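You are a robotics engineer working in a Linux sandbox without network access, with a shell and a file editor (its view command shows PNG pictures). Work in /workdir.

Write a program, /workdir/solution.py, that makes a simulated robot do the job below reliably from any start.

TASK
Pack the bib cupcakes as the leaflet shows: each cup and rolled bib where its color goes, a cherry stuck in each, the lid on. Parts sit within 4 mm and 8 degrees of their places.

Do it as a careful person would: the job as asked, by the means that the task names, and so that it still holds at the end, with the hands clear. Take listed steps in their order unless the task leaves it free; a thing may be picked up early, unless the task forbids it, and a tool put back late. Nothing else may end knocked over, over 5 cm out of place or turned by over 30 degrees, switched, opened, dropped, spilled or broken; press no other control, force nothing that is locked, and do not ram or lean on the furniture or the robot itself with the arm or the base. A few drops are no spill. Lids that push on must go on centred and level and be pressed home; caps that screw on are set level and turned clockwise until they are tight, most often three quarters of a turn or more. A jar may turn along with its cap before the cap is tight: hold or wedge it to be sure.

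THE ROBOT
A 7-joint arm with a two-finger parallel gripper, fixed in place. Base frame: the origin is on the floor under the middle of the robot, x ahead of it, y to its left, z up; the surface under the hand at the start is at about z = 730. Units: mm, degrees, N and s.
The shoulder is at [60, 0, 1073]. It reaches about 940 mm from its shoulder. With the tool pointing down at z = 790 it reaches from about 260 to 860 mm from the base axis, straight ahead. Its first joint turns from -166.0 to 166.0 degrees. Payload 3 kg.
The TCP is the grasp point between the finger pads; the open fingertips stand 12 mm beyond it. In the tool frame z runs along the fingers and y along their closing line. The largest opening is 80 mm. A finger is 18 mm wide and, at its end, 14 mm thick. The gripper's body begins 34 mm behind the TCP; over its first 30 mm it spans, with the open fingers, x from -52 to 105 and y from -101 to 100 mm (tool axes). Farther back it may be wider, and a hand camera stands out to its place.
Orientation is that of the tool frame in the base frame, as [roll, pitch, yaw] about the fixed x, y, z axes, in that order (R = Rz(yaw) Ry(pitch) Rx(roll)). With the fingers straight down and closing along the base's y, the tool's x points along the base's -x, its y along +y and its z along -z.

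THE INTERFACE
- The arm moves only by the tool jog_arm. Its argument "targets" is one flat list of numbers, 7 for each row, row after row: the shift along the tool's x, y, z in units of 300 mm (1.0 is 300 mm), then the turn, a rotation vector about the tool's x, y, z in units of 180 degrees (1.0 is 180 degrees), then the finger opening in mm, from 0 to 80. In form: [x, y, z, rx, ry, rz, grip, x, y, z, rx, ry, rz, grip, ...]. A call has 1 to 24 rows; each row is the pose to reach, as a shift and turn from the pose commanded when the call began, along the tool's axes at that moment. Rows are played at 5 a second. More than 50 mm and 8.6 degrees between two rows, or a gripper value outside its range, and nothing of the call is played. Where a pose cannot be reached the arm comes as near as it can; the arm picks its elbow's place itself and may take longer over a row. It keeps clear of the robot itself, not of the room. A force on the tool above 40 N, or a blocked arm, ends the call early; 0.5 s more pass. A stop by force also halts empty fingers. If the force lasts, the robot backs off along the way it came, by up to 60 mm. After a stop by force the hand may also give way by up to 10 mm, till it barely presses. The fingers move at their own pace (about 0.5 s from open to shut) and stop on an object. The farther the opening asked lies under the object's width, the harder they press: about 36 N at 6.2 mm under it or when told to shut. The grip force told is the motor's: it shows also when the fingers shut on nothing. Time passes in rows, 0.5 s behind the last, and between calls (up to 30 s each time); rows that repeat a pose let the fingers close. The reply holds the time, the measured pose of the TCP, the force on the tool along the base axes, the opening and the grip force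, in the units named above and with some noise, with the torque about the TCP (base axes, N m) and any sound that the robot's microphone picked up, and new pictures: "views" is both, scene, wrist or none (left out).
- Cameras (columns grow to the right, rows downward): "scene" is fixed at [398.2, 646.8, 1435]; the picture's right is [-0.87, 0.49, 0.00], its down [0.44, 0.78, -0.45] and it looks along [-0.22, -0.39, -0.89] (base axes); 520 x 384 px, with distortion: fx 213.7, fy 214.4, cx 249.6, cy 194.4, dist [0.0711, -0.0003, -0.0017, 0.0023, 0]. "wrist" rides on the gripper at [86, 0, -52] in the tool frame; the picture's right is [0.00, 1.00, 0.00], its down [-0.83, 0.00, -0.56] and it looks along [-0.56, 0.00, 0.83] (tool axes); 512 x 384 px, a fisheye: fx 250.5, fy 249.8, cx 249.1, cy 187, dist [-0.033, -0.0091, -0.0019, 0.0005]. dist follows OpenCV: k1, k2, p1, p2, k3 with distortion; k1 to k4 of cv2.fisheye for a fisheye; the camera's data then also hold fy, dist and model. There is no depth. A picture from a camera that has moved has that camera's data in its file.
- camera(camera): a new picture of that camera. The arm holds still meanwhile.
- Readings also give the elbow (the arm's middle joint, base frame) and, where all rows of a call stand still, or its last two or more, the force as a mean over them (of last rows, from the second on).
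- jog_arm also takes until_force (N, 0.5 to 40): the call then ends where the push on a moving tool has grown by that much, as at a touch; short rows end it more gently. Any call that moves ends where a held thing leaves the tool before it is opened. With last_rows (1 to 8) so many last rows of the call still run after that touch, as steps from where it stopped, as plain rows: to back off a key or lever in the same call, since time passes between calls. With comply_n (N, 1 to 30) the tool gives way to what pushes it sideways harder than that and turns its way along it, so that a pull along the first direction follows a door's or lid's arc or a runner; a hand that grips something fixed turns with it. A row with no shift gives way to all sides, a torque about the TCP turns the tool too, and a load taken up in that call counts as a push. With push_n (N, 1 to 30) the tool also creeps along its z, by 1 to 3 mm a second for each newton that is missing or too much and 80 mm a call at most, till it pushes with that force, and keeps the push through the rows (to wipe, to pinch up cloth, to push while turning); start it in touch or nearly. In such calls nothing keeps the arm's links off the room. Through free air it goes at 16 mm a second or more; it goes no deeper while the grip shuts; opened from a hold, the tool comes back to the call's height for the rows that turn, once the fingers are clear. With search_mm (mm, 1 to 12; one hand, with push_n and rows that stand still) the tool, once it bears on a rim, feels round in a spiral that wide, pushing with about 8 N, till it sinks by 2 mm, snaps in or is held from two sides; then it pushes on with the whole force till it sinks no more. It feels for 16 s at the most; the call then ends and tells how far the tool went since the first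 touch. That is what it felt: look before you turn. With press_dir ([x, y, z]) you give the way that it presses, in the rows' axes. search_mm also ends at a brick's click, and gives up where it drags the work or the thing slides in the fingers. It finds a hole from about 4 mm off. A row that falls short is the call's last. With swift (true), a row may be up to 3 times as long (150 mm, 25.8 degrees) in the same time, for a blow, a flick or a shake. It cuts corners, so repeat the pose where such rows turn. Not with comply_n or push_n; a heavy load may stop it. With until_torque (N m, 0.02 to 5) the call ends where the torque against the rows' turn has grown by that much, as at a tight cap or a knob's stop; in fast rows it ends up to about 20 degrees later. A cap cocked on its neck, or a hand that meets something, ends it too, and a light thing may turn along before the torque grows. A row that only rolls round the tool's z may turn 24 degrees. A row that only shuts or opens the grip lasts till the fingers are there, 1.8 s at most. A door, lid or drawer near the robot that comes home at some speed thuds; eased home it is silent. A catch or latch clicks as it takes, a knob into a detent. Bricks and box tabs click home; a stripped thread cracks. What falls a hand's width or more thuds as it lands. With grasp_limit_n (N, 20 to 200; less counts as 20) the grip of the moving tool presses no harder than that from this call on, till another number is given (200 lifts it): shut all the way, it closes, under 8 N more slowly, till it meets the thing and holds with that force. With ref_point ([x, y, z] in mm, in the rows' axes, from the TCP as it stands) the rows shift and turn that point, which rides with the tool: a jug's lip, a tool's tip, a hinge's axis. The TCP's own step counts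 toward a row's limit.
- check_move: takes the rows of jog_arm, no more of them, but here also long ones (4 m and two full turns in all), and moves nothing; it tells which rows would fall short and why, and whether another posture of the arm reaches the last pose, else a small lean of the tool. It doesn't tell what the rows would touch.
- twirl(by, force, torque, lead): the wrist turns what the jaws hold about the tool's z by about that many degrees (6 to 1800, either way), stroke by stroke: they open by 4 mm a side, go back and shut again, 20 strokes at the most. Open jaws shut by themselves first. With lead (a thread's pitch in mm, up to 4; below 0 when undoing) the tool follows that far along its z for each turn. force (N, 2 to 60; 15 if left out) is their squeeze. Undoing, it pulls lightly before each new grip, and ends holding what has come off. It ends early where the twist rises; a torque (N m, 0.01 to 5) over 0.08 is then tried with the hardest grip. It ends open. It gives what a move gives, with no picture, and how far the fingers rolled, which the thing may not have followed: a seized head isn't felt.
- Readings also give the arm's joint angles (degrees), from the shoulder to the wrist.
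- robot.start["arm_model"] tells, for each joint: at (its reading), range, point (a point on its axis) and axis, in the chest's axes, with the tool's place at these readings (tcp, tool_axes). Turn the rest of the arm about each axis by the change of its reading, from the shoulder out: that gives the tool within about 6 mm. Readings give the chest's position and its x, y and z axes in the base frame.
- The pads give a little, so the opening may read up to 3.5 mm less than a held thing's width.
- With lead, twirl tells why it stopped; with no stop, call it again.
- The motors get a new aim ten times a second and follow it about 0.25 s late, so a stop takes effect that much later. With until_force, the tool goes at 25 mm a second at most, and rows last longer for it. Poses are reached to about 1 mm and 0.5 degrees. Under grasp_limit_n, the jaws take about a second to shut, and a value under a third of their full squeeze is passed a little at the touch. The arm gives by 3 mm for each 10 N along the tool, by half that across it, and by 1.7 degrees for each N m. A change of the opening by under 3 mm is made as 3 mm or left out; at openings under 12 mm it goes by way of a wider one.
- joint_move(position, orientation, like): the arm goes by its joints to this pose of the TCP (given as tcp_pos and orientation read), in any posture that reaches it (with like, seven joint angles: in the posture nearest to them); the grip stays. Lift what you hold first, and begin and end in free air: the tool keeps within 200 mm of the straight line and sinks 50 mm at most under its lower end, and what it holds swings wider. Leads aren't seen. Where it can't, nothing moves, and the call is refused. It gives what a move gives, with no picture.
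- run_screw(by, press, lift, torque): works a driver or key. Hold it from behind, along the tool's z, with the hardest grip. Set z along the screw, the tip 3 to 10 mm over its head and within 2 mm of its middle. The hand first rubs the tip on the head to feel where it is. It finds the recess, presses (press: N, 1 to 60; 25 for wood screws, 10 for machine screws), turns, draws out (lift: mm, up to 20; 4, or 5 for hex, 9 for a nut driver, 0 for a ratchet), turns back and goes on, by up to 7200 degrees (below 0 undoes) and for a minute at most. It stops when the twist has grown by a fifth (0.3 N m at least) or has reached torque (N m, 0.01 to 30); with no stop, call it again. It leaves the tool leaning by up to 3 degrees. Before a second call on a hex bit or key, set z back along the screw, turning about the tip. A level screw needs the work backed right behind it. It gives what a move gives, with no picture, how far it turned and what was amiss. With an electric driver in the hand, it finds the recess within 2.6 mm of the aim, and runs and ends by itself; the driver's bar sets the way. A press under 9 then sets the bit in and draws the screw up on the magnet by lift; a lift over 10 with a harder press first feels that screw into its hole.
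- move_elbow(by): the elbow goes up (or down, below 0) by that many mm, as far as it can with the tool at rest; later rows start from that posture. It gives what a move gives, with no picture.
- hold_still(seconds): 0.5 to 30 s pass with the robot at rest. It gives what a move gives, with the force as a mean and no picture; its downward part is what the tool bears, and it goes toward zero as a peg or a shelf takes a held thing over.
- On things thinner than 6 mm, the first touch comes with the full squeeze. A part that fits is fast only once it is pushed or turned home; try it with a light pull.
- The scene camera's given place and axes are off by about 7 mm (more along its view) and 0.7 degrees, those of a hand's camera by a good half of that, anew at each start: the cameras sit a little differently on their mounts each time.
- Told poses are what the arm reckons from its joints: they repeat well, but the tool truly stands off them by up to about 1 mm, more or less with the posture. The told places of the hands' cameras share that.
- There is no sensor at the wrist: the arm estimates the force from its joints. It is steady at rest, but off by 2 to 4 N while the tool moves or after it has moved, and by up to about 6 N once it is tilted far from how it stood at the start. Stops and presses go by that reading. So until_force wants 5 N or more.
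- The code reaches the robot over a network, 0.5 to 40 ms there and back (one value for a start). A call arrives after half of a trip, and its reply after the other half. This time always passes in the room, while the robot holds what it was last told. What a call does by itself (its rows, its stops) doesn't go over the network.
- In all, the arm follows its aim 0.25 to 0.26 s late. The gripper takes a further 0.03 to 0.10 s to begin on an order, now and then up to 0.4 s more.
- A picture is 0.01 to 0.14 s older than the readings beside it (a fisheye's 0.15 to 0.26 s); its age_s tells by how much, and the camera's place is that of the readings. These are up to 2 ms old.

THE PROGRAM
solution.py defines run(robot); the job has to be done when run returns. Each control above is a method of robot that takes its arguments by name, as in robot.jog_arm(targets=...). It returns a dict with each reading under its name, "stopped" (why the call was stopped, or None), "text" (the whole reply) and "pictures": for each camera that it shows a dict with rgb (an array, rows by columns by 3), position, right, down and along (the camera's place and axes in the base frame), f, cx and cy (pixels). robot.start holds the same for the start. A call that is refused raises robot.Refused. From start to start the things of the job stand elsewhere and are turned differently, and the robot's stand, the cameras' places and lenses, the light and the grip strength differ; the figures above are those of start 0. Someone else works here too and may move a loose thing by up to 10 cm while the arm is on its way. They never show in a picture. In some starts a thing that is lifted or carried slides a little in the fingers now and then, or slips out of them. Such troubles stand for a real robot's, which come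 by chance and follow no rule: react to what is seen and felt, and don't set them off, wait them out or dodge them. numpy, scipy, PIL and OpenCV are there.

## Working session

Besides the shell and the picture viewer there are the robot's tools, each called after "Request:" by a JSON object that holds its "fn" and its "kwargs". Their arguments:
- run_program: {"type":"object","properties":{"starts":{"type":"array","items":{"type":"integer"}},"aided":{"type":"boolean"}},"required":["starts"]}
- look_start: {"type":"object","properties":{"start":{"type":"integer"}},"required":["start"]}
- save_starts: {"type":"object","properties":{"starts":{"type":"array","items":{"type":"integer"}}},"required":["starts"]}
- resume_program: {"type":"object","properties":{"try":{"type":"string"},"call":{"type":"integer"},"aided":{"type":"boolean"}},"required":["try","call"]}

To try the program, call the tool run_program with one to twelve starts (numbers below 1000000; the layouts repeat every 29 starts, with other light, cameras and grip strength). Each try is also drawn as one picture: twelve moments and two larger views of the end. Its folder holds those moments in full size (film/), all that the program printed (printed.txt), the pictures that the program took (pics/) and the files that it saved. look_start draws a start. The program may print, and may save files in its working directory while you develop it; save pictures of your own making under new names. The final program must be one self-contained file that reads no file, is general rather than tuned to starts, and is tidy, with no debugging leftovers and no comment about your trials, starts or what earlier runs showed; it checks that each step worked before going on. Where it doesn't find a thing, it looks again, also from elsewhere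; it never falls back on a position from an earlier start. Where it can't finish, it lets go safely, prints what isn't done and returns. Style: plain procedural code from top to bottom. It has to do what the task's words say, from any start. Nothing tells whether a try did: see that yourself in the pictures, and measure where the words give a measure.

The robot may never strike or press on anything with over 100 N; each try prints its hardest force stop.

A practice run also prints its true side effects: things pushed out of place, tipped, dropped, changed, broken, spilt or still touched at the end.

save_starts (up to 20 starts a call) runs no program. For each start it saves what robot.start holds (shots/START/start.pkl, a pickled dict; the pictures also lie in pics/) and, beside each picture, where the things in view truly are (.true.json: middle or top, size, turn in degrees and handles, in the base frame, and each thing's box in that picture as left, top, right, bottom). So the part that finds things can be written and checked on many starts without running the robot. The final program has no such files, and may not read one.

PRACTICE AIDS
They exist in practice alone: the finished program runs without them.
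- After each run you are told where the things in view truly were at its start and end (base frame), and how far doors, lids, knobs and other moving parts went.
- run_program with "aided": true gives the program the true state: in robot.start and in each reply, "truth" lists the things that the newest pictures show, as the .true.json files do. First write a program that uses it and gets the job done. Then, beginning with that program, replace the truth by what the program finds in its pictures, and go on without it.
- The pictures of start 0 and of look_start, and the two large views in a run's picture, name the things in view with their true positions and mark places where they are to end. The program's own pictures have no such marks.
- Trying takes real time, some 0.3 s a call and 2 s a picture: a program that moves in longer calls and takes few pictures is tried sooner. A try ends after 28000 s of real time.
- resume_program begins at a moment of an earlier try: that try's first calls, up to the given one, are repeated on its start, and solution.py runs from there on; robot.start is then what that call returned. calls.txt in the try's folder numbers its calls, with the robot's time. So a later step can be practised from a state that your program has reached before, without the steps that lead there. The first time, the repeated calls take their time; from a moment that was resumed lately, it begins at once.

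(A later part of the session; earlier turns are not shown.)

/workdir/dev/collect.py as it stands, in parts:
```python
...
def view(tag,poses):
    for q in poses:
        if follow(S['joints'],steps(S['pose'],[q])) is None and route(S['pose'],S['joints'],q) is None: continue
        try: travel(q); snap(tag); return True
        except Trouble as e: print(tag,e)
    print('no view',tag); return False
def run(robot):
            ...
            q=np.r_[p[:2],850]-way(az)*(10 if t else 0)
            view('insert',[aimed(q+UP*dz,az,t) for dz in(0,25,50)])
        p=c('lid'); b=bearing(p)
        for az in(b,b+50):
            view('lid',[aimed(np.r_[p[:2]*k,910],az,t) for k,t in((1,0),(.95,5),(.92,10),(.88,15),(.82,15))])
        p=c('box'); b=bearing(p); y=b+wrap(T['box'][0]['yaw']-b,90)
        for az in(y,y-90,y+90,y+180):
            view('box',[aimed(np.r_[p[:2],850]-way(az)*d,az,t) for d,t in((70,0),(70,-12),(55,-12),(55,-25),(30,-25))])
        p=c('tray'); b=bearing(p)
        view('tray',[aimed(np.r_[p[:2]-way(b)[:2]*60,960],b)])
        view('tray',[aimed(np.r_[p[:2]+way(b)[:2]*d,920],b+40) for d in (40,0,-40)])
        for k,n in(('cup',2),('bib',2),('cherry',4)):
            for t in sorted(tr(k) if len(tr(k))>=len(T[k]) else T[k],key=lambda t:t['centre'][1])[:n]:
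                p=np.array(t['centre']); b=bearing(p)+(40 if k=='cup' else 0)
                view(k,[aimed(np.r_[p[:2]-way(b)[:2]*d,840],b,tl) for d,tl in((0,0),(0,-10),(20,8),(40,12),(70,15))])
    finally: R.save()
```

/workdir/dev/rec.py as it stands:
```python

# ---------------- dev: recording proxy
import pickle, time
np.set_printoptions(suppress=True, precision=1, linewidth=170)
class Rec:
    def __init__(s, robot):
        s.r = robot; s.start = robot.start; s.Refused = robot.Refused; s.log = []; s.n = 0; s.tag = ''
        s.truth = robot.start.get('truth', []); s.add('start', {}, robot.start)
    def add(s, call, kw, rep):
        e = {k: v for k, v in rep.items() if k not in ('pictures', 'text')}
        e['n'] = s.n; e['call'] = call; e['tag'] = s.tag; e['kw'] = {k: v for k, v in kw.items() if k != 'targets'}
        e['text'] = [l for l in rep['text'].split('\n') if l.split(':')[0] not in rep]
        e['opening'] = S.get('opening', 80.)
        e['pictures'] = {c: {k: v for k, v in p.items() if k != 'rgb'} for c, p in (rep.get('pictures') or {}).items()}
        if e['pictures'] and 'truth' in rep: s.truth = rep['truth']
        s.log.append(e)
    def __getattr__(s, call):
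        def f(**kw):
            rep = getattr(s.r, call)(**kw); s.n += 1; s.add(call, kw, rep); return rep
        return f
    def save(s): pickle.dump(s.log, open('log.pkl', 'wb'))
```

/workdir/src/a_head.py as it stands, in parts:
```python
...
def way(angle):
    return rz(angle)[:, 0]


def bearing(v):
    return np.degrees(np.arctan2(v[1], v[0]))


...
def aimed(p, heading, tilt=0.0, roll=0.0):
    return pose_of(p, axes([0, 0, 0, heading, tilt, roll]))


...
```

View /workdir/dev/a.png

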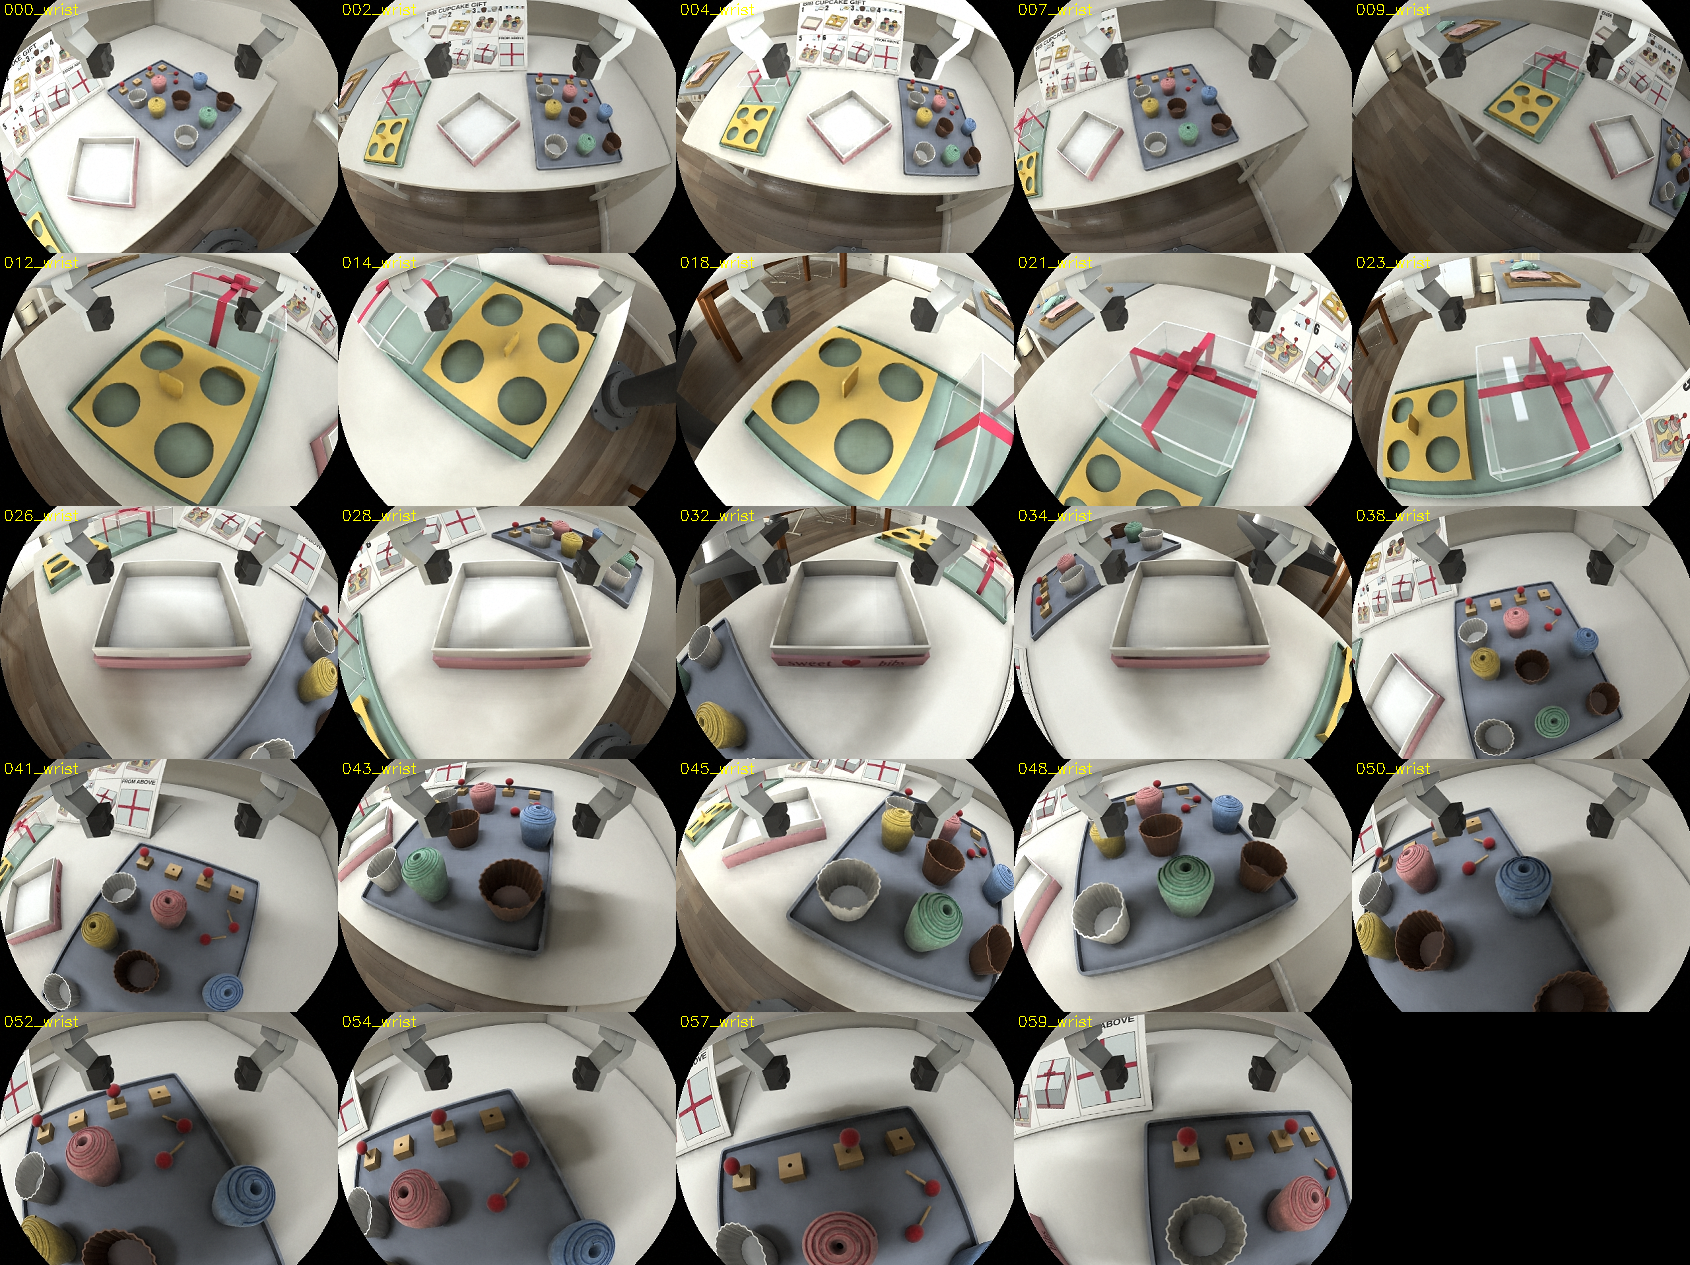

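```bash
cd /workdir; python - <<'EOF'
s=open('dev/collect.py').read()
s=s.replace("        p=c('tray'); b=bearing(p)\n","        view('leaflet',[aimed(np.r_[p[:2]+way(b)[:2]*d,z],b,t) for d,z,t in((30,990,25),(30,1000,15),(0,1000,0))])\n        if not T['tray']: T['tray']=[{'centre':np.mean([t['centre'] for t in T['cup']],0)}]\n        p=c('tray'); b=bearing(p)\n")
open('dev/collect.py','w').write(s)
EOF
cat src/a_head.py src/b_move.py dev/rec.py dev/collect.py > solution.py
```

```text
(no output)
```

Request:
{"fn": "run_program", "kwargs": {"starts": [30,31,34,35,36,38,40,42,44,48,51,55], "aided": true}}

```text
start 30: the program ran to its end; ended at 76 s after 51 calls; force stops 0; side effects: none; picture: runs/012_start30/film.png
truly, at the start (base frame, mm): cupcake box middle [446.0, 438.0, 748.0], turned 128.0 degrees; card insert middle [110.0, 611.0, 757.0], turned 58.0 degrees; clear lid middle [334.0, 689.0, 783.0], turned -47.0 degrees; baking cup middle [496.0, 207.0, 754.0], turned -47.0 degrees; rolled bib middle [689.0, 276.0, 763.0], turned -47.0 degrees; felt cherry pick middle [690.0, 395.0, 757.0], turned -47.0 degrees; baking cup middle [610.0, 87.0, 754.0], turned -47.0 degrees; rolled bib middle [557.0, 282.0, 763.0], turned 9.0 degrees; felt cherry pick middle [772.0, 271.0, 741.0], turned -176.0 degrees; baking cup middle [619.0, 228.0, 754.0], turned 7.0 degrees; rolled bib middle [550.0, 132.0, 763.0], turned 57.0 degrees; felt cherry pick middle [813.0, 238.0, 744.0], turned -114.0 degrees; baking cup middle [632.0, 336.0, 754.0], turned -47.0 degrees; rolled bib middle [683.0, 168.0, 763.0], turned -102.0 degrees; felt cherry pick middle [755.0, 187.0, 744.0], turned -121.0 degrees; bib tray middle [651.0, 240.0, 739.0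], turned -47.0 degrees
truly, at the end (base frame, mm): cupcake box middle [446.0, 438.0, 748.0], turned 128.0 degrees; card insert middle [110.0, 611.0, 757.0], turned 58.0 degrees; clear lid middle [334.0, 689.0, 783.0], turned -47.0 degrees; baking cup middle [496.0, 207.0, 754.0], turned -47.0 degrees; rolled bib middle [689.0, 276.0, 763.0], turned -47.0 degrees; felt cherry pick middle [690.0, 395.0, 757.0], turned -47.0 degrees; rolled bib middle [557.0, 282.0, 763.0], turned 9.0 degrees; felt cherry pick middle [772.0, 271.0, 741.0], turned -176.0 degrees; baking cup middle [619.0, 228.0, 754.0], turned 7.0 degrees; rolled bib middle [550.0, 132.0, 763.0], turned 57.0 degrees; felt cherry pick middle [813.0, 238.0, 744.0], turned -114.0 degrees; baking cup middle [632.0, 336.0, 754.0], turned -47.0 degrees; rolled bib middle [683.0, 168.0, 763.0], turned -102.0 degrees; felt cherry pick middle [755.0, 187.0, 744.0], turned -121.0 degrees; bib tray middle [651.0, 240.0, 739.0], turned -47.0 degrees; bib cupcake leaflet middle [721.0, 616.0, 863.0], turned -49.0 degrees

start 31: the program ran to its end; ended at 76 s after 51 calls; force stops 0; side effects: none; picture: runs/012_start31/film.png
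truly, at the start (base frame, mm): cupcake box middle [377.0, 544.0, 748.0], turned 170.0 degrees; card insert middle [123.0, 687.0, 759.0], turned -53.0 degrees; clear lid middle [277.0, 802.0, 783.0], turned -53.0 degrees; baking cup middle [467.0, 318.0, 754.0], turned 91.0 degrees; rolled bib middle [658.0, 366.0, 763.0], turned 65.0 degrees; felt cherry pick middle [620.0, 496.0, 741.0], turned 134.0 degrees; baking cup middle [606.0, 177.0, 754.0], turned -24.0 degrees; rolled bib middle [538.0, 373.0, 763.0], turned 25.0 degrees; felt cherry pick middle [686.0, 434.0, 741.0], turned -143.0 degrees; baking cup middle [597.0, 314.0, 754.0], turned -45.0 degrees; rolled bib middle [563.0, 242.0, 763.0], turned -146.0 degrees; felt cherry pick middle [699.0, 302.0, 741.0], turned 176.0 degrees; baking cup middle [605.0, 439.0, 754.0], turned -45.0 degrees; rolled bib middle [655.0, 255.0, 763.0], turned 165.0 degrees; felt cherry pick middle [734.0, 375.0, 741.0], turned -133.0 degrees
truly, at the end (base frame, mm): cupcake box middle [377.0, 544.0, 748.0], turned 170.0 degrees; card insert middle [123.0, 687.0, 759.0], turned -53.0 degrees; clear lid middle [277.0, 802.0, 783.0], turned -53.0 degrees; rolled bib middle [658.0, 366.0, 763.0], turned 65.0 degrees; felt cherry pick middle [620.0, 496.0, 741.0], turned 134.0 degrees; baking cup middle [606.0, 177.0, 754.0], turned -24.0 degrees; rolled bib middle [538.0, 373.0, 763.0], turned 25.0 degrees; felt cherry pick middle [686.0, 434.0, 741.0], turned -143.0 degrees; baking cup middle [597.0, 314.0, 754.0], turned -45.0 degrees; rolled bib middle [563.0, 242.0, 763.0], turned -146.0 degrees; felt cherry pick middle [699.0, 302.0, 741.0], turned 176.0 degrees; baking cup middle [605.0, 439.0, 754.0], turned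 -45.0 degrees; rolled bib middle [655.0, 255.0, 763.0], turned 165.0 degrees; felt cherry pick middle [734.0, 375.0, 741.0], turned -133.0 degrees; bib tray middle [626.0, 343.0, 739.0], turned -45.0 degrees; bib cupcake leaflet middle [684.0, 717.0, 863.0], turned -44.0 degrees

start 34: the program ran to its end; ended at 78 s after 51 calls; force stops 0; side effects: none; picture: runs/012_start34/film.png
truly, at the start (base frame, mm): cupcake box middle [368.0, 553.0, 748.0], turned 107.0 degrees; card insert middle [172.0, 700.0, 759.0], turned -44.0 degrees; clear lid middle [306.0, 839.0, 783.0], turned -44.0 degrees; baking cup middle [507.0, 342.0, 754.0], turned -45.0 degrees; rolled bib middle [699.0, 416.0, 763.0], turned -45.0 degrees; felt cherry pick middle [768.0, 372.0, 741.0], turned 165.0 degrees; baking cup middle [615.0, 201.0, 754.0], turned -19.0 degrees; rolled bib middle [573.0, 408.0, 763.0], turned 25.0 degrees; felt cherry pick middle [682.0, 511.0, 741.0], turned 53.0 degrees; baking cup middle [632.0, 349.0, 754.0], turned -45.0 degrees; rolled bib middle [566.0, 283.0, 763.0], turned 95.0 degrees; felt cherry pick middle [743.0, 437.0, 741.0], turned -174.0 degrees; baking cup middle [643.0, 462.0, 754.0], turned 135.0 degrees; rolled bib middle [691.0, 291.0, 763.0], turned 165.0 degrees; felt cherry pick middle [713.0, 475.0, 741.0], turned 6.0 degrees; lid tray middle [241.0, 772.0, 736.0], turned -44.0 degrees
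truly, at the end (base frame, mm): cupcake box middle [368.0, 553.0, 748.0], turned 107.0 degrees; card insert middle [172.0, 700.0, 759.0], turned -44.0 degrees; clear lid middle [306.0, 839.0, 783.0], turned -44.0 degrees; baking cup middle [507.0, 342.0, 754.0], turned -45.0 degrees; rolled bib middle [699.0, 416.0, 763.0], turned -45.0 degrees; felt cherry pick middle [768.0, 372.0, 741.0], turned 165.0 degrees; rolled bib middle [573.0, 408.0, 763.0], turned 25.0 degrees; felt cherry pick middle [682.0, 511.0, 741.0], turned 53.0 degrees; baking cup middle [632.0, 349.0, 754.0], turned -45.0 degrees; rolled bib middle [566.0, 283.0, 763.0], turned 95.0 degrees; felt cherry pick middle [743.0, 437.0, 741.0], turned -174.0 degrees; baking cup middle [643.0, 462.0, 754.0], turned 135.0 degrees; rolled bib middle [691.0, 291.0, 763.0], turned 165.0 degrees; felt cherry pick middle [713.0, 475.0, 741.0], turned 6.0 degrees; bib tray middle [661.0, 378.0, 739.0], turned -45.0 degrees; bib cupcake leaflet middle [689.0, 826.0, 863.0], turned -32.0 degrees

start 35: the program ran to its end; ended at 77 s after 51 calls; force stops 0; side effects: none; picture: runs/012_start35/film.png
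truly, at the start (base frame, mm): cupcake box middle [281.0, 506.0, 748.0], turned 133.0 degrees; card insert middle [30.0, 619.0, 759.0], turned -45.0 degrees; clear lid middle [166.0, 756.0, 783.0], turned -45.0 degrees; baking cup middle [519.0, 424.0, 754.0], turned 38.0 degrees; rolled bib middle [557.0, 345.0, 763.0], turned -45.0 degrees; felt cherry pick middle [582.0, 268.0, 741.0], turned 171.0 degrees; baking cup middle [470.0, 177.0, 754.0], turned -124.0 degrees; rolled bib middle [389.0, 314.0, 763.0], turned -156.0 degrees; felt cherry pick middle [596.0, 423.0, 757.0], turned -45.0 degrees; baking cup middle [502.0, 291.0, 754.0], turned -114.0 degrees; rolled bib middle [351.0, 254.0, 763.0], turned 49.0 degrees; felt cherry pick middle [637.0, 382.0, 757.0], turned -45.0 degrees; baking cup middle [624.0, 309.0, 754.0], turned -146.0 degrees; rolled bib middle [549.0, 220.0, 763.0], turned 165.0 degrees; felt cherry pick middle [678.0, 341.0, 757.0], turned -45.0 degrees; bib tray middle [520.0, 308.0, 739.0], turned -45.0 degrees
truly, at the end (base frame, mm): cupcake box middle [281.0, 506.0, 748.0], turned 133.0 degrees; card insert middle [30.0, 619.0, 759.0], turned -45.0 degrees; clear lid middle [166.0, 756.0, 783.0], turned -45.0 degrees; baking cup middle [519.0, 424.0, 754.0], turned 38.0 degrees; rolled bib middle [557.0, 345.0, 763.0], turned -45.0 degrees; felt cherry pick middle [582.0, 268.0, 741.0], turned 171.0 degrees; baking cup middle [470.0, 177.0, 754.0], turned -124.0 degrees; rolled bib middle [389.0, 314.0, 763.0], turned -156.0 degrees; felt cherry pick middle [596.0, 423.0, 757.0], turned -45.0 degrees; baking cup middle [502.0, 291.0, 754.0], turned -114.0 degrees; rolled bib middle [351.0, 254.0, 763.0], turned 49.0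 degrees; felt cherry pick middle [637.0, 382.0, 757.0], turned -45.0 degrees; baking cup middle [624.0, 309.0, 754.0], turned -146.0 degrees; rolled bib middle [549.0, 220.0, 763.0], turned 165.0 degrees; felt cherry pick middle [678.0, 341.0, 757.0], turned -45.0 degrees; bib tray middle [520.0, 308.0, 739.0], turned -45.0 degrees

start 36: the program ran to its end; ended at 75 s after 51 calls; force stops 0; side effects: none; picture: runs/012_start36/film.png
truly, at the start (base frame, mm): cupcake box middle [596.0, 178.0, 748.0], turned -99.0 degrees; card insert middle [509.0, 467.0, 759.0], turned -90.0 degrees; clear lid middle [702.0, 467.0, 783.0], turned -90.0 degrees; baking cup middle [500.0, -17.0, 754.0], turned -90.0 degrees; rolled bib middle [670.0, -206.0, 763.0], turned -94.0 degrees; felt cherry pick middle [669.0, -84.0, 741.0], turned 122.0 degrees; baking cup middle [500.0, -183.0, 754.0], turned -90.0 degrees; rolled bib middle [577.0, -3.0, 763.0], turned -82.0 degrees; felt cherry pick middle [712.0, -85.0, 741.0], turned 133.0 degrees; baking cup middle [594.0, -100.0, 754.0], turned -90.0 degrees; rolled bib middle [490.0, -92.0, 763.0], turned -166.0 degrees; felt cherry pick middle [671.0, -10.0, 741.0], turned -75.0 degrees; baking cup middle [726.0, 2.0, 754.0], turned 87.0 degrees; rolled bib middle [704.0, -137.0, 763.0], turned 81.0 degrees; bib tray middle [635.0, -100.0, 739.0], turned -90.0 degrees
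truly, at the end (base frame, mm): cupcake box middle [596.0, 178.0, 748.0], turned -99.0 degrees; card insert middle [509.0, 467.0, 759.0], turned -90.0 degrees; clear lid middle [702.0, 467.0, 783.0], turned -90.0 degrees; baking cup middle [500.0, -17.0, 754.0], turned -90.0 degrees; rolled bib middle [670.0, -206.0, 763.0], turned -94.0 degrees; felt cherry pick middle [669.0, -84.0, 741.0], turned 122.0 degrees; baking cup middle [500.0, -183.0, 754.0], turned -90.0 degrees; rolled bib middle [577.0, -3.0, 763.0], turned -82.0 degrees; felt cherry pick middle [712.0, -85.0, 741.0], turned 133.0 degrees; baking cup middle [594.0, -100.0, 754.0], turned -90.0 degrees; rolled bib middle [490.0, -92.0, 763.0], turned -166.0 degrees; felt cherry pick middle [671.0, -10.0, 741.0], turned -75.0 degrees; baking cup middle [726.0, 2.0, 754.0], turned 87.0 degrees; rolled bib middle [704.0, -137.0, 763.0], turned 81.0 degrees; felt cherry pick middle [726.0, -206.0, 741.0], turned 65.0 degrees; bib tray middle [635.0, -100.0, 739.0], turned -90.0 degrees

start 38: the program ran to its end; ended at 77 s after 51 calls; force stops 0; side effects: none; picture: runs/012_start38/film.png
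truly, at the start (base frame, mm): cupcake box middle [402.0, 569.0, 748.0], turned 67.0 degrees; card insert middle [130.0, 644.0, 757.0], turned 128.0 degrees; clear lid middle [286.0, 803.0, 783.0], turned -44.0 degrees; baking cup middle [675.0, 271.0, 754.0], turned -4.0 degrees; rolled bib middle [663.0, 380.0, 763.0], turned -45.0 degrees; baking cup middle [589.0, 189.0, 754.0], turned -45.0 degrees; rolled bib middle [538.0, 373.0, 763.0], turned 25.0 degrees; felt cherry pick middle [457.0, 331.0, 741.0], turned 133.0 degrees; baking cup middle [597.0, 314.0, 754.0], turned -45.0 degrees; rolled bib middle [530.0, 247.0, 763.0], turned 95.0 degrees; baking cup middle [605.0, 439.0, 754.0], turned -45.0 degrees; rolled bib middle [745.0, 320.0, 763.0], turned 118.0 degrees
truly, at the end (base frame, mm): cupcake box middle [402.0, 569.0, 748.0], turned 67.0 degrees; card insert middle [130.0, 644.0, 757.0], turned 128.0 degrees; clear lid middle [286.0, 803.0, 783.0], turned -44.0 degrees; baking cup middle [675.0, 271.0, 754.0], turned -4.0 degrees; rolled bib middle [663.0, 380.0, 763.0], turned -45.0 degrees; felt cherry pick middle [661.0, 500.0, 757.0], turned -45.0 degrees; baking cup middle [589.0, 189.0, 754.0], turned -45.0 degrees; rolled bib middle [538.0, 373.0, 763.0], turned 25.0 degrees; felt cherry pick middle [457.0, 331.0, 741.0], turned 133.0 degrees; baking cup middle [597.0, 314.0, 754.0], turned -45.0 degrees; rolled bib middle [530.0, 247.0, 763.0], turned 95.0 degrees; felt cherry pick middle [743.0, 418.0, 757.0], turned -45.0 degrees; baking cup middle [605.0, 439.0, 754.0], turned -45.0 degrees; rolled bib middle [745.0, 320.0, 763.0], turned 118.0 degrees; felt cherry pick middle [784.0, 376.0, 757.0], turned -45.0 degrees; bib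 tray middle [626.0, 343.0, 739.0], turned -45.0 degrees

start 40: the program ran to its end; ended at 76 s after 51 calls; force stops 0; side effects: none; picture: runs/012_start40/film.png
truly, at the start (base frame, mm): cupcake box middle [625.0, 107.0, 748.0], turned -71.0 degrees; card insert middle [518.0, 360.0, 759.0], turned -94.0 degrees; clear lid middle [711.0, 348.0, 783.0], turned -94.0 degrees; baking cup middle [500.0, -117.0, 754.0], turned -90.0 degrees; rolled bib middle [669.0, -185.0, 763.0], turned -83.0 degrees; felt cherry pick middle [770.0, -114.0, 757.0], turned -90.0 degrees; baking cup middle [500.0, -283.0, 754.0], turned -90.0 degrees; rolled bib middle [594.0, -117.0, 763.0], turned -20.0 degrees; felt cherry pick middle [770.0, -172.0, 757.0], turned -90.0 degrees; baking cup middle [594.0, -200.0, 754.0], turned -90.0 degrees; rolled bib middle [500.0, -200.0, 763.0], turned 50.0 degrees; felt cherry pick middle [723.0, -176.0, 741.0], turned -63.0 degrees; baking cup middle [688.0, -117.0, 754.0], turned -90.0 degrees; rolled bib middle [690.0, -289.0, 763.0], turned 23.0 degrees; felt cherry pick middle [580.0, -293.0, 741.0], turned -60.0 degrees
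truly, at the end (base frame, mm): cupcake box middle [625.0, 107.0, 748.0], turned -71.0 degrees; card insert middle [518.0, 360.0, 759.0], turned -94.0 degrees; clear lid middle [711.0, 348.0, 783.0], turned -94.0 degrees; baking cup middle [500.0, -117.0, 754.0], turned -90.0 degrees; rolled bib middle [669.0, -185.0, 763.0], turned -83.0 degrees; felt cherry pick middle [770.0, -114.0, 757.0], turned -90.0 degrees; baking cup middle [500.0, -283.0, 754.0], turned -90.0 degrees; rolled bib middle [594.0, -117.0, 763.0], turned -20.0 degrees; felt cherry pick middle [770.0, -172.0, 757.0], turned -90.0 degrees; baking cup middle [594.0, -200.0, 754.0], turned -90.0 degrees; rolled bib middle [500.0, -200.0, 763.0], turned 50.0 degrees; felt cherry pick middle [723.0, -176.0, 741.0], turned -63.0 degrees; baking cup middle [688.0, -117.0, 754.0], turned -90.0 degrees; rolled bib middle [690.0, -289.0, 763.0], turned 23.0 degrees; felt cherry pick middle [580.0, -293.0, 741.0], turned -60.0 degrees; bib tray middle [635.0, -200.0, 739.0], turned -90.0 degrees

start 42: the program ran to its end; ended at 76 s after 51 calls; force stops 0; side effects: none; picture: runs/012_start42/film.png
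truly, at the start (base frame, mm): cupcake box middle [484.0, 450.0, 748.0], turned -95.0 degrees; card insert middle [181.0, 518.0, 757.0], turned 142.0 degrees; clear lid middle [332.0, 699.0, 783.0], turned -45.0 degrees; baking cup middle [790.0, 210.0, 754.0], turned -49.0 degrees; rolled bib middle [512.0, 203.0, 763.0], turned -137.0 degrees; felt cherry pick middle [712.0, 371.0, 757.0], turned -46.0 degrees; baking cup middle [636.0, 35.0, 754.0], turned 156.0 degrees; rolled bib middle [597.0, 269.0, 763.0], turned -93.0 degrees; felt cherry pick middle [746.0, 275.0, 741.0], turned -67.0 degrees; baking cup middle [645.0, 187.0, 754.0], turned -46.0 degrees; rolled bib middle [557.0, 109.0, 763.0], turned 25.0 degrees; felt cherry pick middle [793.0, 288.0, 757.0], turned -46.0 degrees; baking cup middle [686.0, 318.0, 754.0], turned 46.0 degrees; rolled bib middle [730.0, 153.0, 763.0], turned 155.0 degrees; felt cherry pick middle [669.0, 253.0, 741.0], turned -13.0 degrees; bib tray middle [674.0, 215.0, 739.0], turned -46.0 degrees
truly, at the end (base frame, mm): cupcake box middle [484.0, 450.0, 748.0], turned -95.0 degrees; card insert middle [181.0, 518.0, 757.0], turned 142.0 degrees; clear lid middle [332.0, 699.0, 783.0], turned -45.0 degrees; baking cup middle [790.0, 210.0, 754.0], turned -49.0 degrees; rolled bib middle [512.0, 203.0, 763.0], turned -137.0 degrees; felt cherry pick middle [712.0, 371.0, 757.0], turned -46.0 degrees; rolled bib middle [597.0, 269.0, 763.0], turned -93.0 degrees; felt cherry pick middle [746.0, 275.0, 741.0], turned -67.0 degrees; baking cup middle [645.0, 187.0, 754.0], turned -46.0 degrees; felt cherry pick middle [793.0, 288.0, 757.0], turned -46.0 degrees; baking cup middle [686.0, 318.0, 754.0], turned 46.0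 degrees; rolled bib middle [730.0, 153.0, 763.0], turned 155.0 degrees; felt cherry pick middle [669.0, 253.0, 741.0], turned -13.0 degrees; bib tray middle [674.0, 215.0, 739.0], turned -46.0 degrees; bib cupcake leaflet middle [687.0, 683.0, 863.0], turned -43.0 degrees

start 44: the program ran to its end; ended at 76 s after 51 calls; force stops 0; side effects: none; picture: runs/012_start44/film.png
truly, at the start (base frame, mm): cupcake box middle [403.0, 481.0, 748.0], turned 102.0 degrees; card insert middle [132.0, 603.0, 759.0], turned -39.0 degrees; clear lid middle [254.0, 752.0, 783.0], turned -39.0 degrees; baking cup middle [469.0, 157.0, 754.0], turned -45.0 degrees; rolled bib middle [643.0, 224.0, 763.0], turned -146.0 degrees; felt cherry pick middle [666.0, 282.0, 741.0], turned -6.0 degrees; baking cup middle [586.0, 39.0, 754.0], turned -45.0 degrees; rolled bib middle [513.0, 209.0, 763.0], turned 130.0 degrees; felt cherry pick middle [700.0, 308.0, 757.0], turned -45.0 degrees; baking cup middle [594.0, 164.0, 754.0], turned -45.0 degrees; rolled bib middle [543.0, 103.0, 763.0], turned 163.0 degrees; felt cherry pick middle [697.0, 159.0, 741.0], turned 23.0 degrees; baking cup middle [613.0, 311.0, 754.0], turned -62.0 degrees; rolled bib middle [653.0, 105.0, 763.0], turned 165.0 degrees; felt cherry pick middle [782.0, 226.0, 757.0], turned -45.0 degrees; bib tray middle [623.0, 193.0, 739.0], turned -45.0 degrees
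truly, at the end (base frame, mm): cupcake box middle [403.0, 481.0, 748.0], turned 102.0 degrees; card insert middle [132.0, 603.0, 759.0], turned -39.0 degrees; clear lid middle [254.0, 752.0, 783.0], turned -39.0 degrees; baking cup middle [469.0, 157.0, 754.0], turned -45.0 degrees; rolled bib middle [643.0, 224.0, 763.0], turned -146.0 degrees; felt cherry pick middle [666.0, 282.0, 741.0], turned -6.0 degrees; baking cup middle [586.0, 39.0, 754.0], turned -45.0 degrees; rolled bib middle [513.0, 209.0, 763.0], turned 130.0 degrees; felt cherry pick middle [700.0, 308.0, 757.0], turned -45.0 degrees; baking cup middle [594.0, 164.0, 754.0], turned -45.0 degrees; rolled bib middle [543.0, 103.0, 763.0], turned 163.0 degrees; felt cherry pick middle [697.0, 159.0, 741.0], turned 23.0 degrees; baking cup middle [613.0, 311.0, 754.0], turned -62.0 degrees; rolled bib middle [653.0, 105.0, 763.0], turned 165.0 degrees; felt cherry pick middle [782.0, 226.0, 757.0], turned -45.0 degrees; bib tray middle [623.0, 193.0, 739.0], turned -45.0 degrees

start 48: the program ran to its end; ended at 78 s after 51 calls; force stops 0; side effects: none; picture: runs/012_start48/film.png
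truly, at the start (base frame, mm): cupcake box middle [712.0, 94.0, 748.0], turned -169.0 degrees; card insert middle [568.0, 389.0, 759.0], turned -91.0 degrees; clear lid middle [761.0, 384.0, 783.0], turned -91.0 degrees; baking cup middle [525.0, -95.0, 754.0], turned -129.0 degrees; rolled bib middle [730.0, -196.0, 763.0], turned -90.0 degrees; felt cherry pick middle [813.0, -110.0, 757.0], turned -90.0 degrees; baking cup middle [542.0, -278.0, 754.0], turned -90.0 degrees; rolled bib middle [719.0, -290.0, 763.0], turned -55.0 degrees; felt cherry pick middle [813.0, -168.0, 757.0], turned -90.0 degrees; baking cup middle [643.0, -156.0, 754.0], turned -73.0 degrees; rolled bib middle [516.0, -209.0, 763.0], turned -178.0 degrees; felt cherry pick middle [573.0, -215.0, 741.0], turned 49.0 degrees; baking cup middle [730.0, -113.0, 754.0], turned -90.0 degrees; rolled bib middle [636.0, -278.0, 763.0], turned 120.0 degrees; felt cherry pick middle [812.0, -284.0, 757.0], turned -90.0 degrees; bib tray middle [677.0, -195.0, 739.0], turned -90.0 degrees
truly, at the end (base frame, mm): cupcake box middle [712.0, 94.0, 748.0], turned -169.0 degrees; card insert middle [568.0, 389.0, 759.0], turned -91.0 degrees; clear lid middle [761.0, 384.0, 783.0], turned -91.0 degrees; baking cup middle [525.0, -95.0, 754.0], turned -129.0 degrees; rolled bib middle [730.0, -196.0, 763.0], turned -90.0 degrees; felt cherry pick middle [813.0, -110.0, 757.0], turned -90.0 degrees; baking cup middle [542.0, -278.0, 754.0], turned -90.0 degrees; rolled bib middle [719.0, -290.0, 763.0], turned -55.0 degrees; felt cherry pick middle [813.0, -168.0, 757.0], turned -90.0 degrees; baking cup middle [643.0, -156.0, 754.0], turned -73.0 degrees; rolled bib middle [516.0, -209.0,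 763.0], turned -178.0 degrees; baking cup middle [730.0, -113.0, 754.0], turned -90.0 degrees; rolled bib middle [636.0, -278.0, 763.0], turned 120.0 degrees; felt cherry pick middle [812.0, -284.0, 757.0], turned -90.0 degrees; bib tray middle [677.0, -195.0, 739.0], turned -90.0 degrees; bib cupcake leaflet middle [994.0, 130.0, 863.0], turned -94.0 degrees

start 51: the program ran to its end; ended at 77 s after 51 calls; force stops 0; side effects: none; picture: runs/012_start51/film.png
truly, at the start (base frame, mm): cupcake box middle [357.0, 578.0, 748.0], turned 115.0 degrees; card insert middle [100.0, 693.0, 759.0], turned -45.0 degrees; clear lid middle [238.0, 829.0, 783.0], turned -45.0 degrees; baking cup middle [436.0, 342.0, 754.0], turned -45.0 degrees; rolled bib middle [628.0, 416.0, 763.0], turned -45.0 degrees; felt cherry pick middle [625.0, 535.0, 757.0], turned -45.0 degrees; baking cup middle [560.0, 205.0, 754.0], turned 107.0 degrees; rolled bib middle [503.0, 408.0, 763.0], turned 25.0 degrees; felt cherry pick middle [666.0, 494.0, 757.0], turned -45.0 degrees; baking cup middle [561.0, 349.0, 754.0], turned -45.0 degrees; rolled bib middle [495.0, 283.0, 763.0], turned 95.0 degrees; felt cherry pick middle [707.0, 453.0, 757.0], turned -45.0 degrees; baking cup middle [574.0, 499.0, 754.0], turned 59.0 degrees; rolled bib middle [654.0, 337.0, 763.0], turned 114.0 degrees; bib tray middle [590.0, 378.0, 739.0], turned -45.0 degrees
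truly, at the end (base frame, mm): cupcake box middle [357.0, 578.0, 748.0], turned 115.0 degrees; card insert middle [100.0, 693.0, 759.0], turned -45.0 degrees; clear lid middle [238.0, 829.0, 783.0], turned -45.0 degrees; baking cup middle [436.0, 342.0, 754.0], turned -45.0 degrees; rolled bib middle [628.0, 416.0, 763.0], turned -45.0 degrees; felt cherry pick middle [625.0, 535.0, 757.0], turned -45.0 degrees; baking cup middle [560.0, 205.0, 754.0], turned 107.0 degrees; rolled bib middle [503.0, 408.0, 763.0], turned 25.0 degrees; felt cherry pick middle [666.0, 494.0, 757.0], turned -45.0 degrees; baking cup middle [561.0, 349.0, 754.0], turned -45.0 degrees; rolled bib middle [495.0, 283.0, 763.0], turned 95.0 degrees; felt cherry pick middle [707.0, 453.0, 757.0], turned -45.0 degrees; baking cup middle [574.0, 499.0, 754.0], turned 59.0 degrees; rolled bib middle [654.0, 337.0, 763.0], turned 114.0 degrees; felt cherry pick middle [686.0, 389.0, 741.0], turned 38.0 degrees; bib tray middle [590.0, 378.0, 739.0], turned -45.0 degrees

start 55: the program ran to its end; ended at 75 s after 51 calls; force stops 0; side effects: none; picture: runs/012_start55/film.png
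truly, at the start (base frame, mm): cupcake box middle [374.0, 534.0, 748.0], turned 52.0 degrees; card insert middle [110.0, 704.0, 759.0], turned -50.0 degrees; clear lid middle [259.0, 827.0, 783.0], turned -50.0 degrees; baking cup middle [430.0, 325.0, 754.0], turned -45.0 degrees; rolled bib middle [680.0, 311.0, 763.0], turned 137.0 degrees; felt cherry pick middle [598.0, 371.0, 741.0], turned 69.0 degrees; baking cup middle [504.0, 259.0, 754.0], turned -35.0 degrees; rolled bib middle [482.0, 409.0, 763.0], turned -22.0 degrees; felt cherry pick middle [659.0, 481.0, 757.0], turned -45.0 degrees; baking cup middle [556.0, 334.0, 754.0], turned -45.0 degrees; rolled bib middle [620.0, 273.0, 763.0], turned -162.0 degrees; felt cherry pick middle [701.0, 440.0, 757.0], turned -45.0 degrees; baking cup middle [586.0, 458.0, 754.0], turned -3.0 degrees; rolled bib middle [665.0, 396.0, 763.0], turned 176.0 degrees; felt cherry pick middle [742.0, 399.0, 757.0], turned -45.0 degrees; bib tray middle [584.0, 363.0, 739.0], turned -45.0 degrees
truly, at the end (base frame, mm): cupcake box middle [374.0, 534.0, 748.0], turned 52.0 degrees; card insert middle [110.0, 704.0, 759.0], turned -50.0 degrees; clear lid middle [259.0, 827.0, 783.0], turned -50.0 degrees; baking cup middle [430.0, 325.0, 754.0], turned -45.0 degrees; rolled bib middle [680.0, 311.0, 763.0], turned 137.0 degrees; felt cherry pick middle [598.0, 371.0, 741.0], turned 69.0 degrees; rolled bib middle [482.0, 409.0, 763.0], turned -22.0 degrees; felt cherry pick middle [659.0, 481.0, 757.0], turned -45.0 degrees; baking cup middle [556.0, 334.0, 754.0], turned -45.0 degrees; rolled bib middle [571.0, 243.0, 763.0], turned -158.0 degrees; felt cherry pick middle [701.0, 440.0, 757.0], turned -45.0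 degrees; baking cup middle [586.0, 458.0, 754.0], turned -3.0 degrees; rolled bib middle [665.0, 396.0, 763.0], turned 176.0 degrees; felt cherry pick middle [742.0, 399.0, 757.0], turned -45.0 degrees; bib tray middle [584.0, 363.0, 739.0], turned -45.0 degrees; bib cupcake leaflet middle [614.0, 824.0, 863.0], turned -53.0 degrees
```

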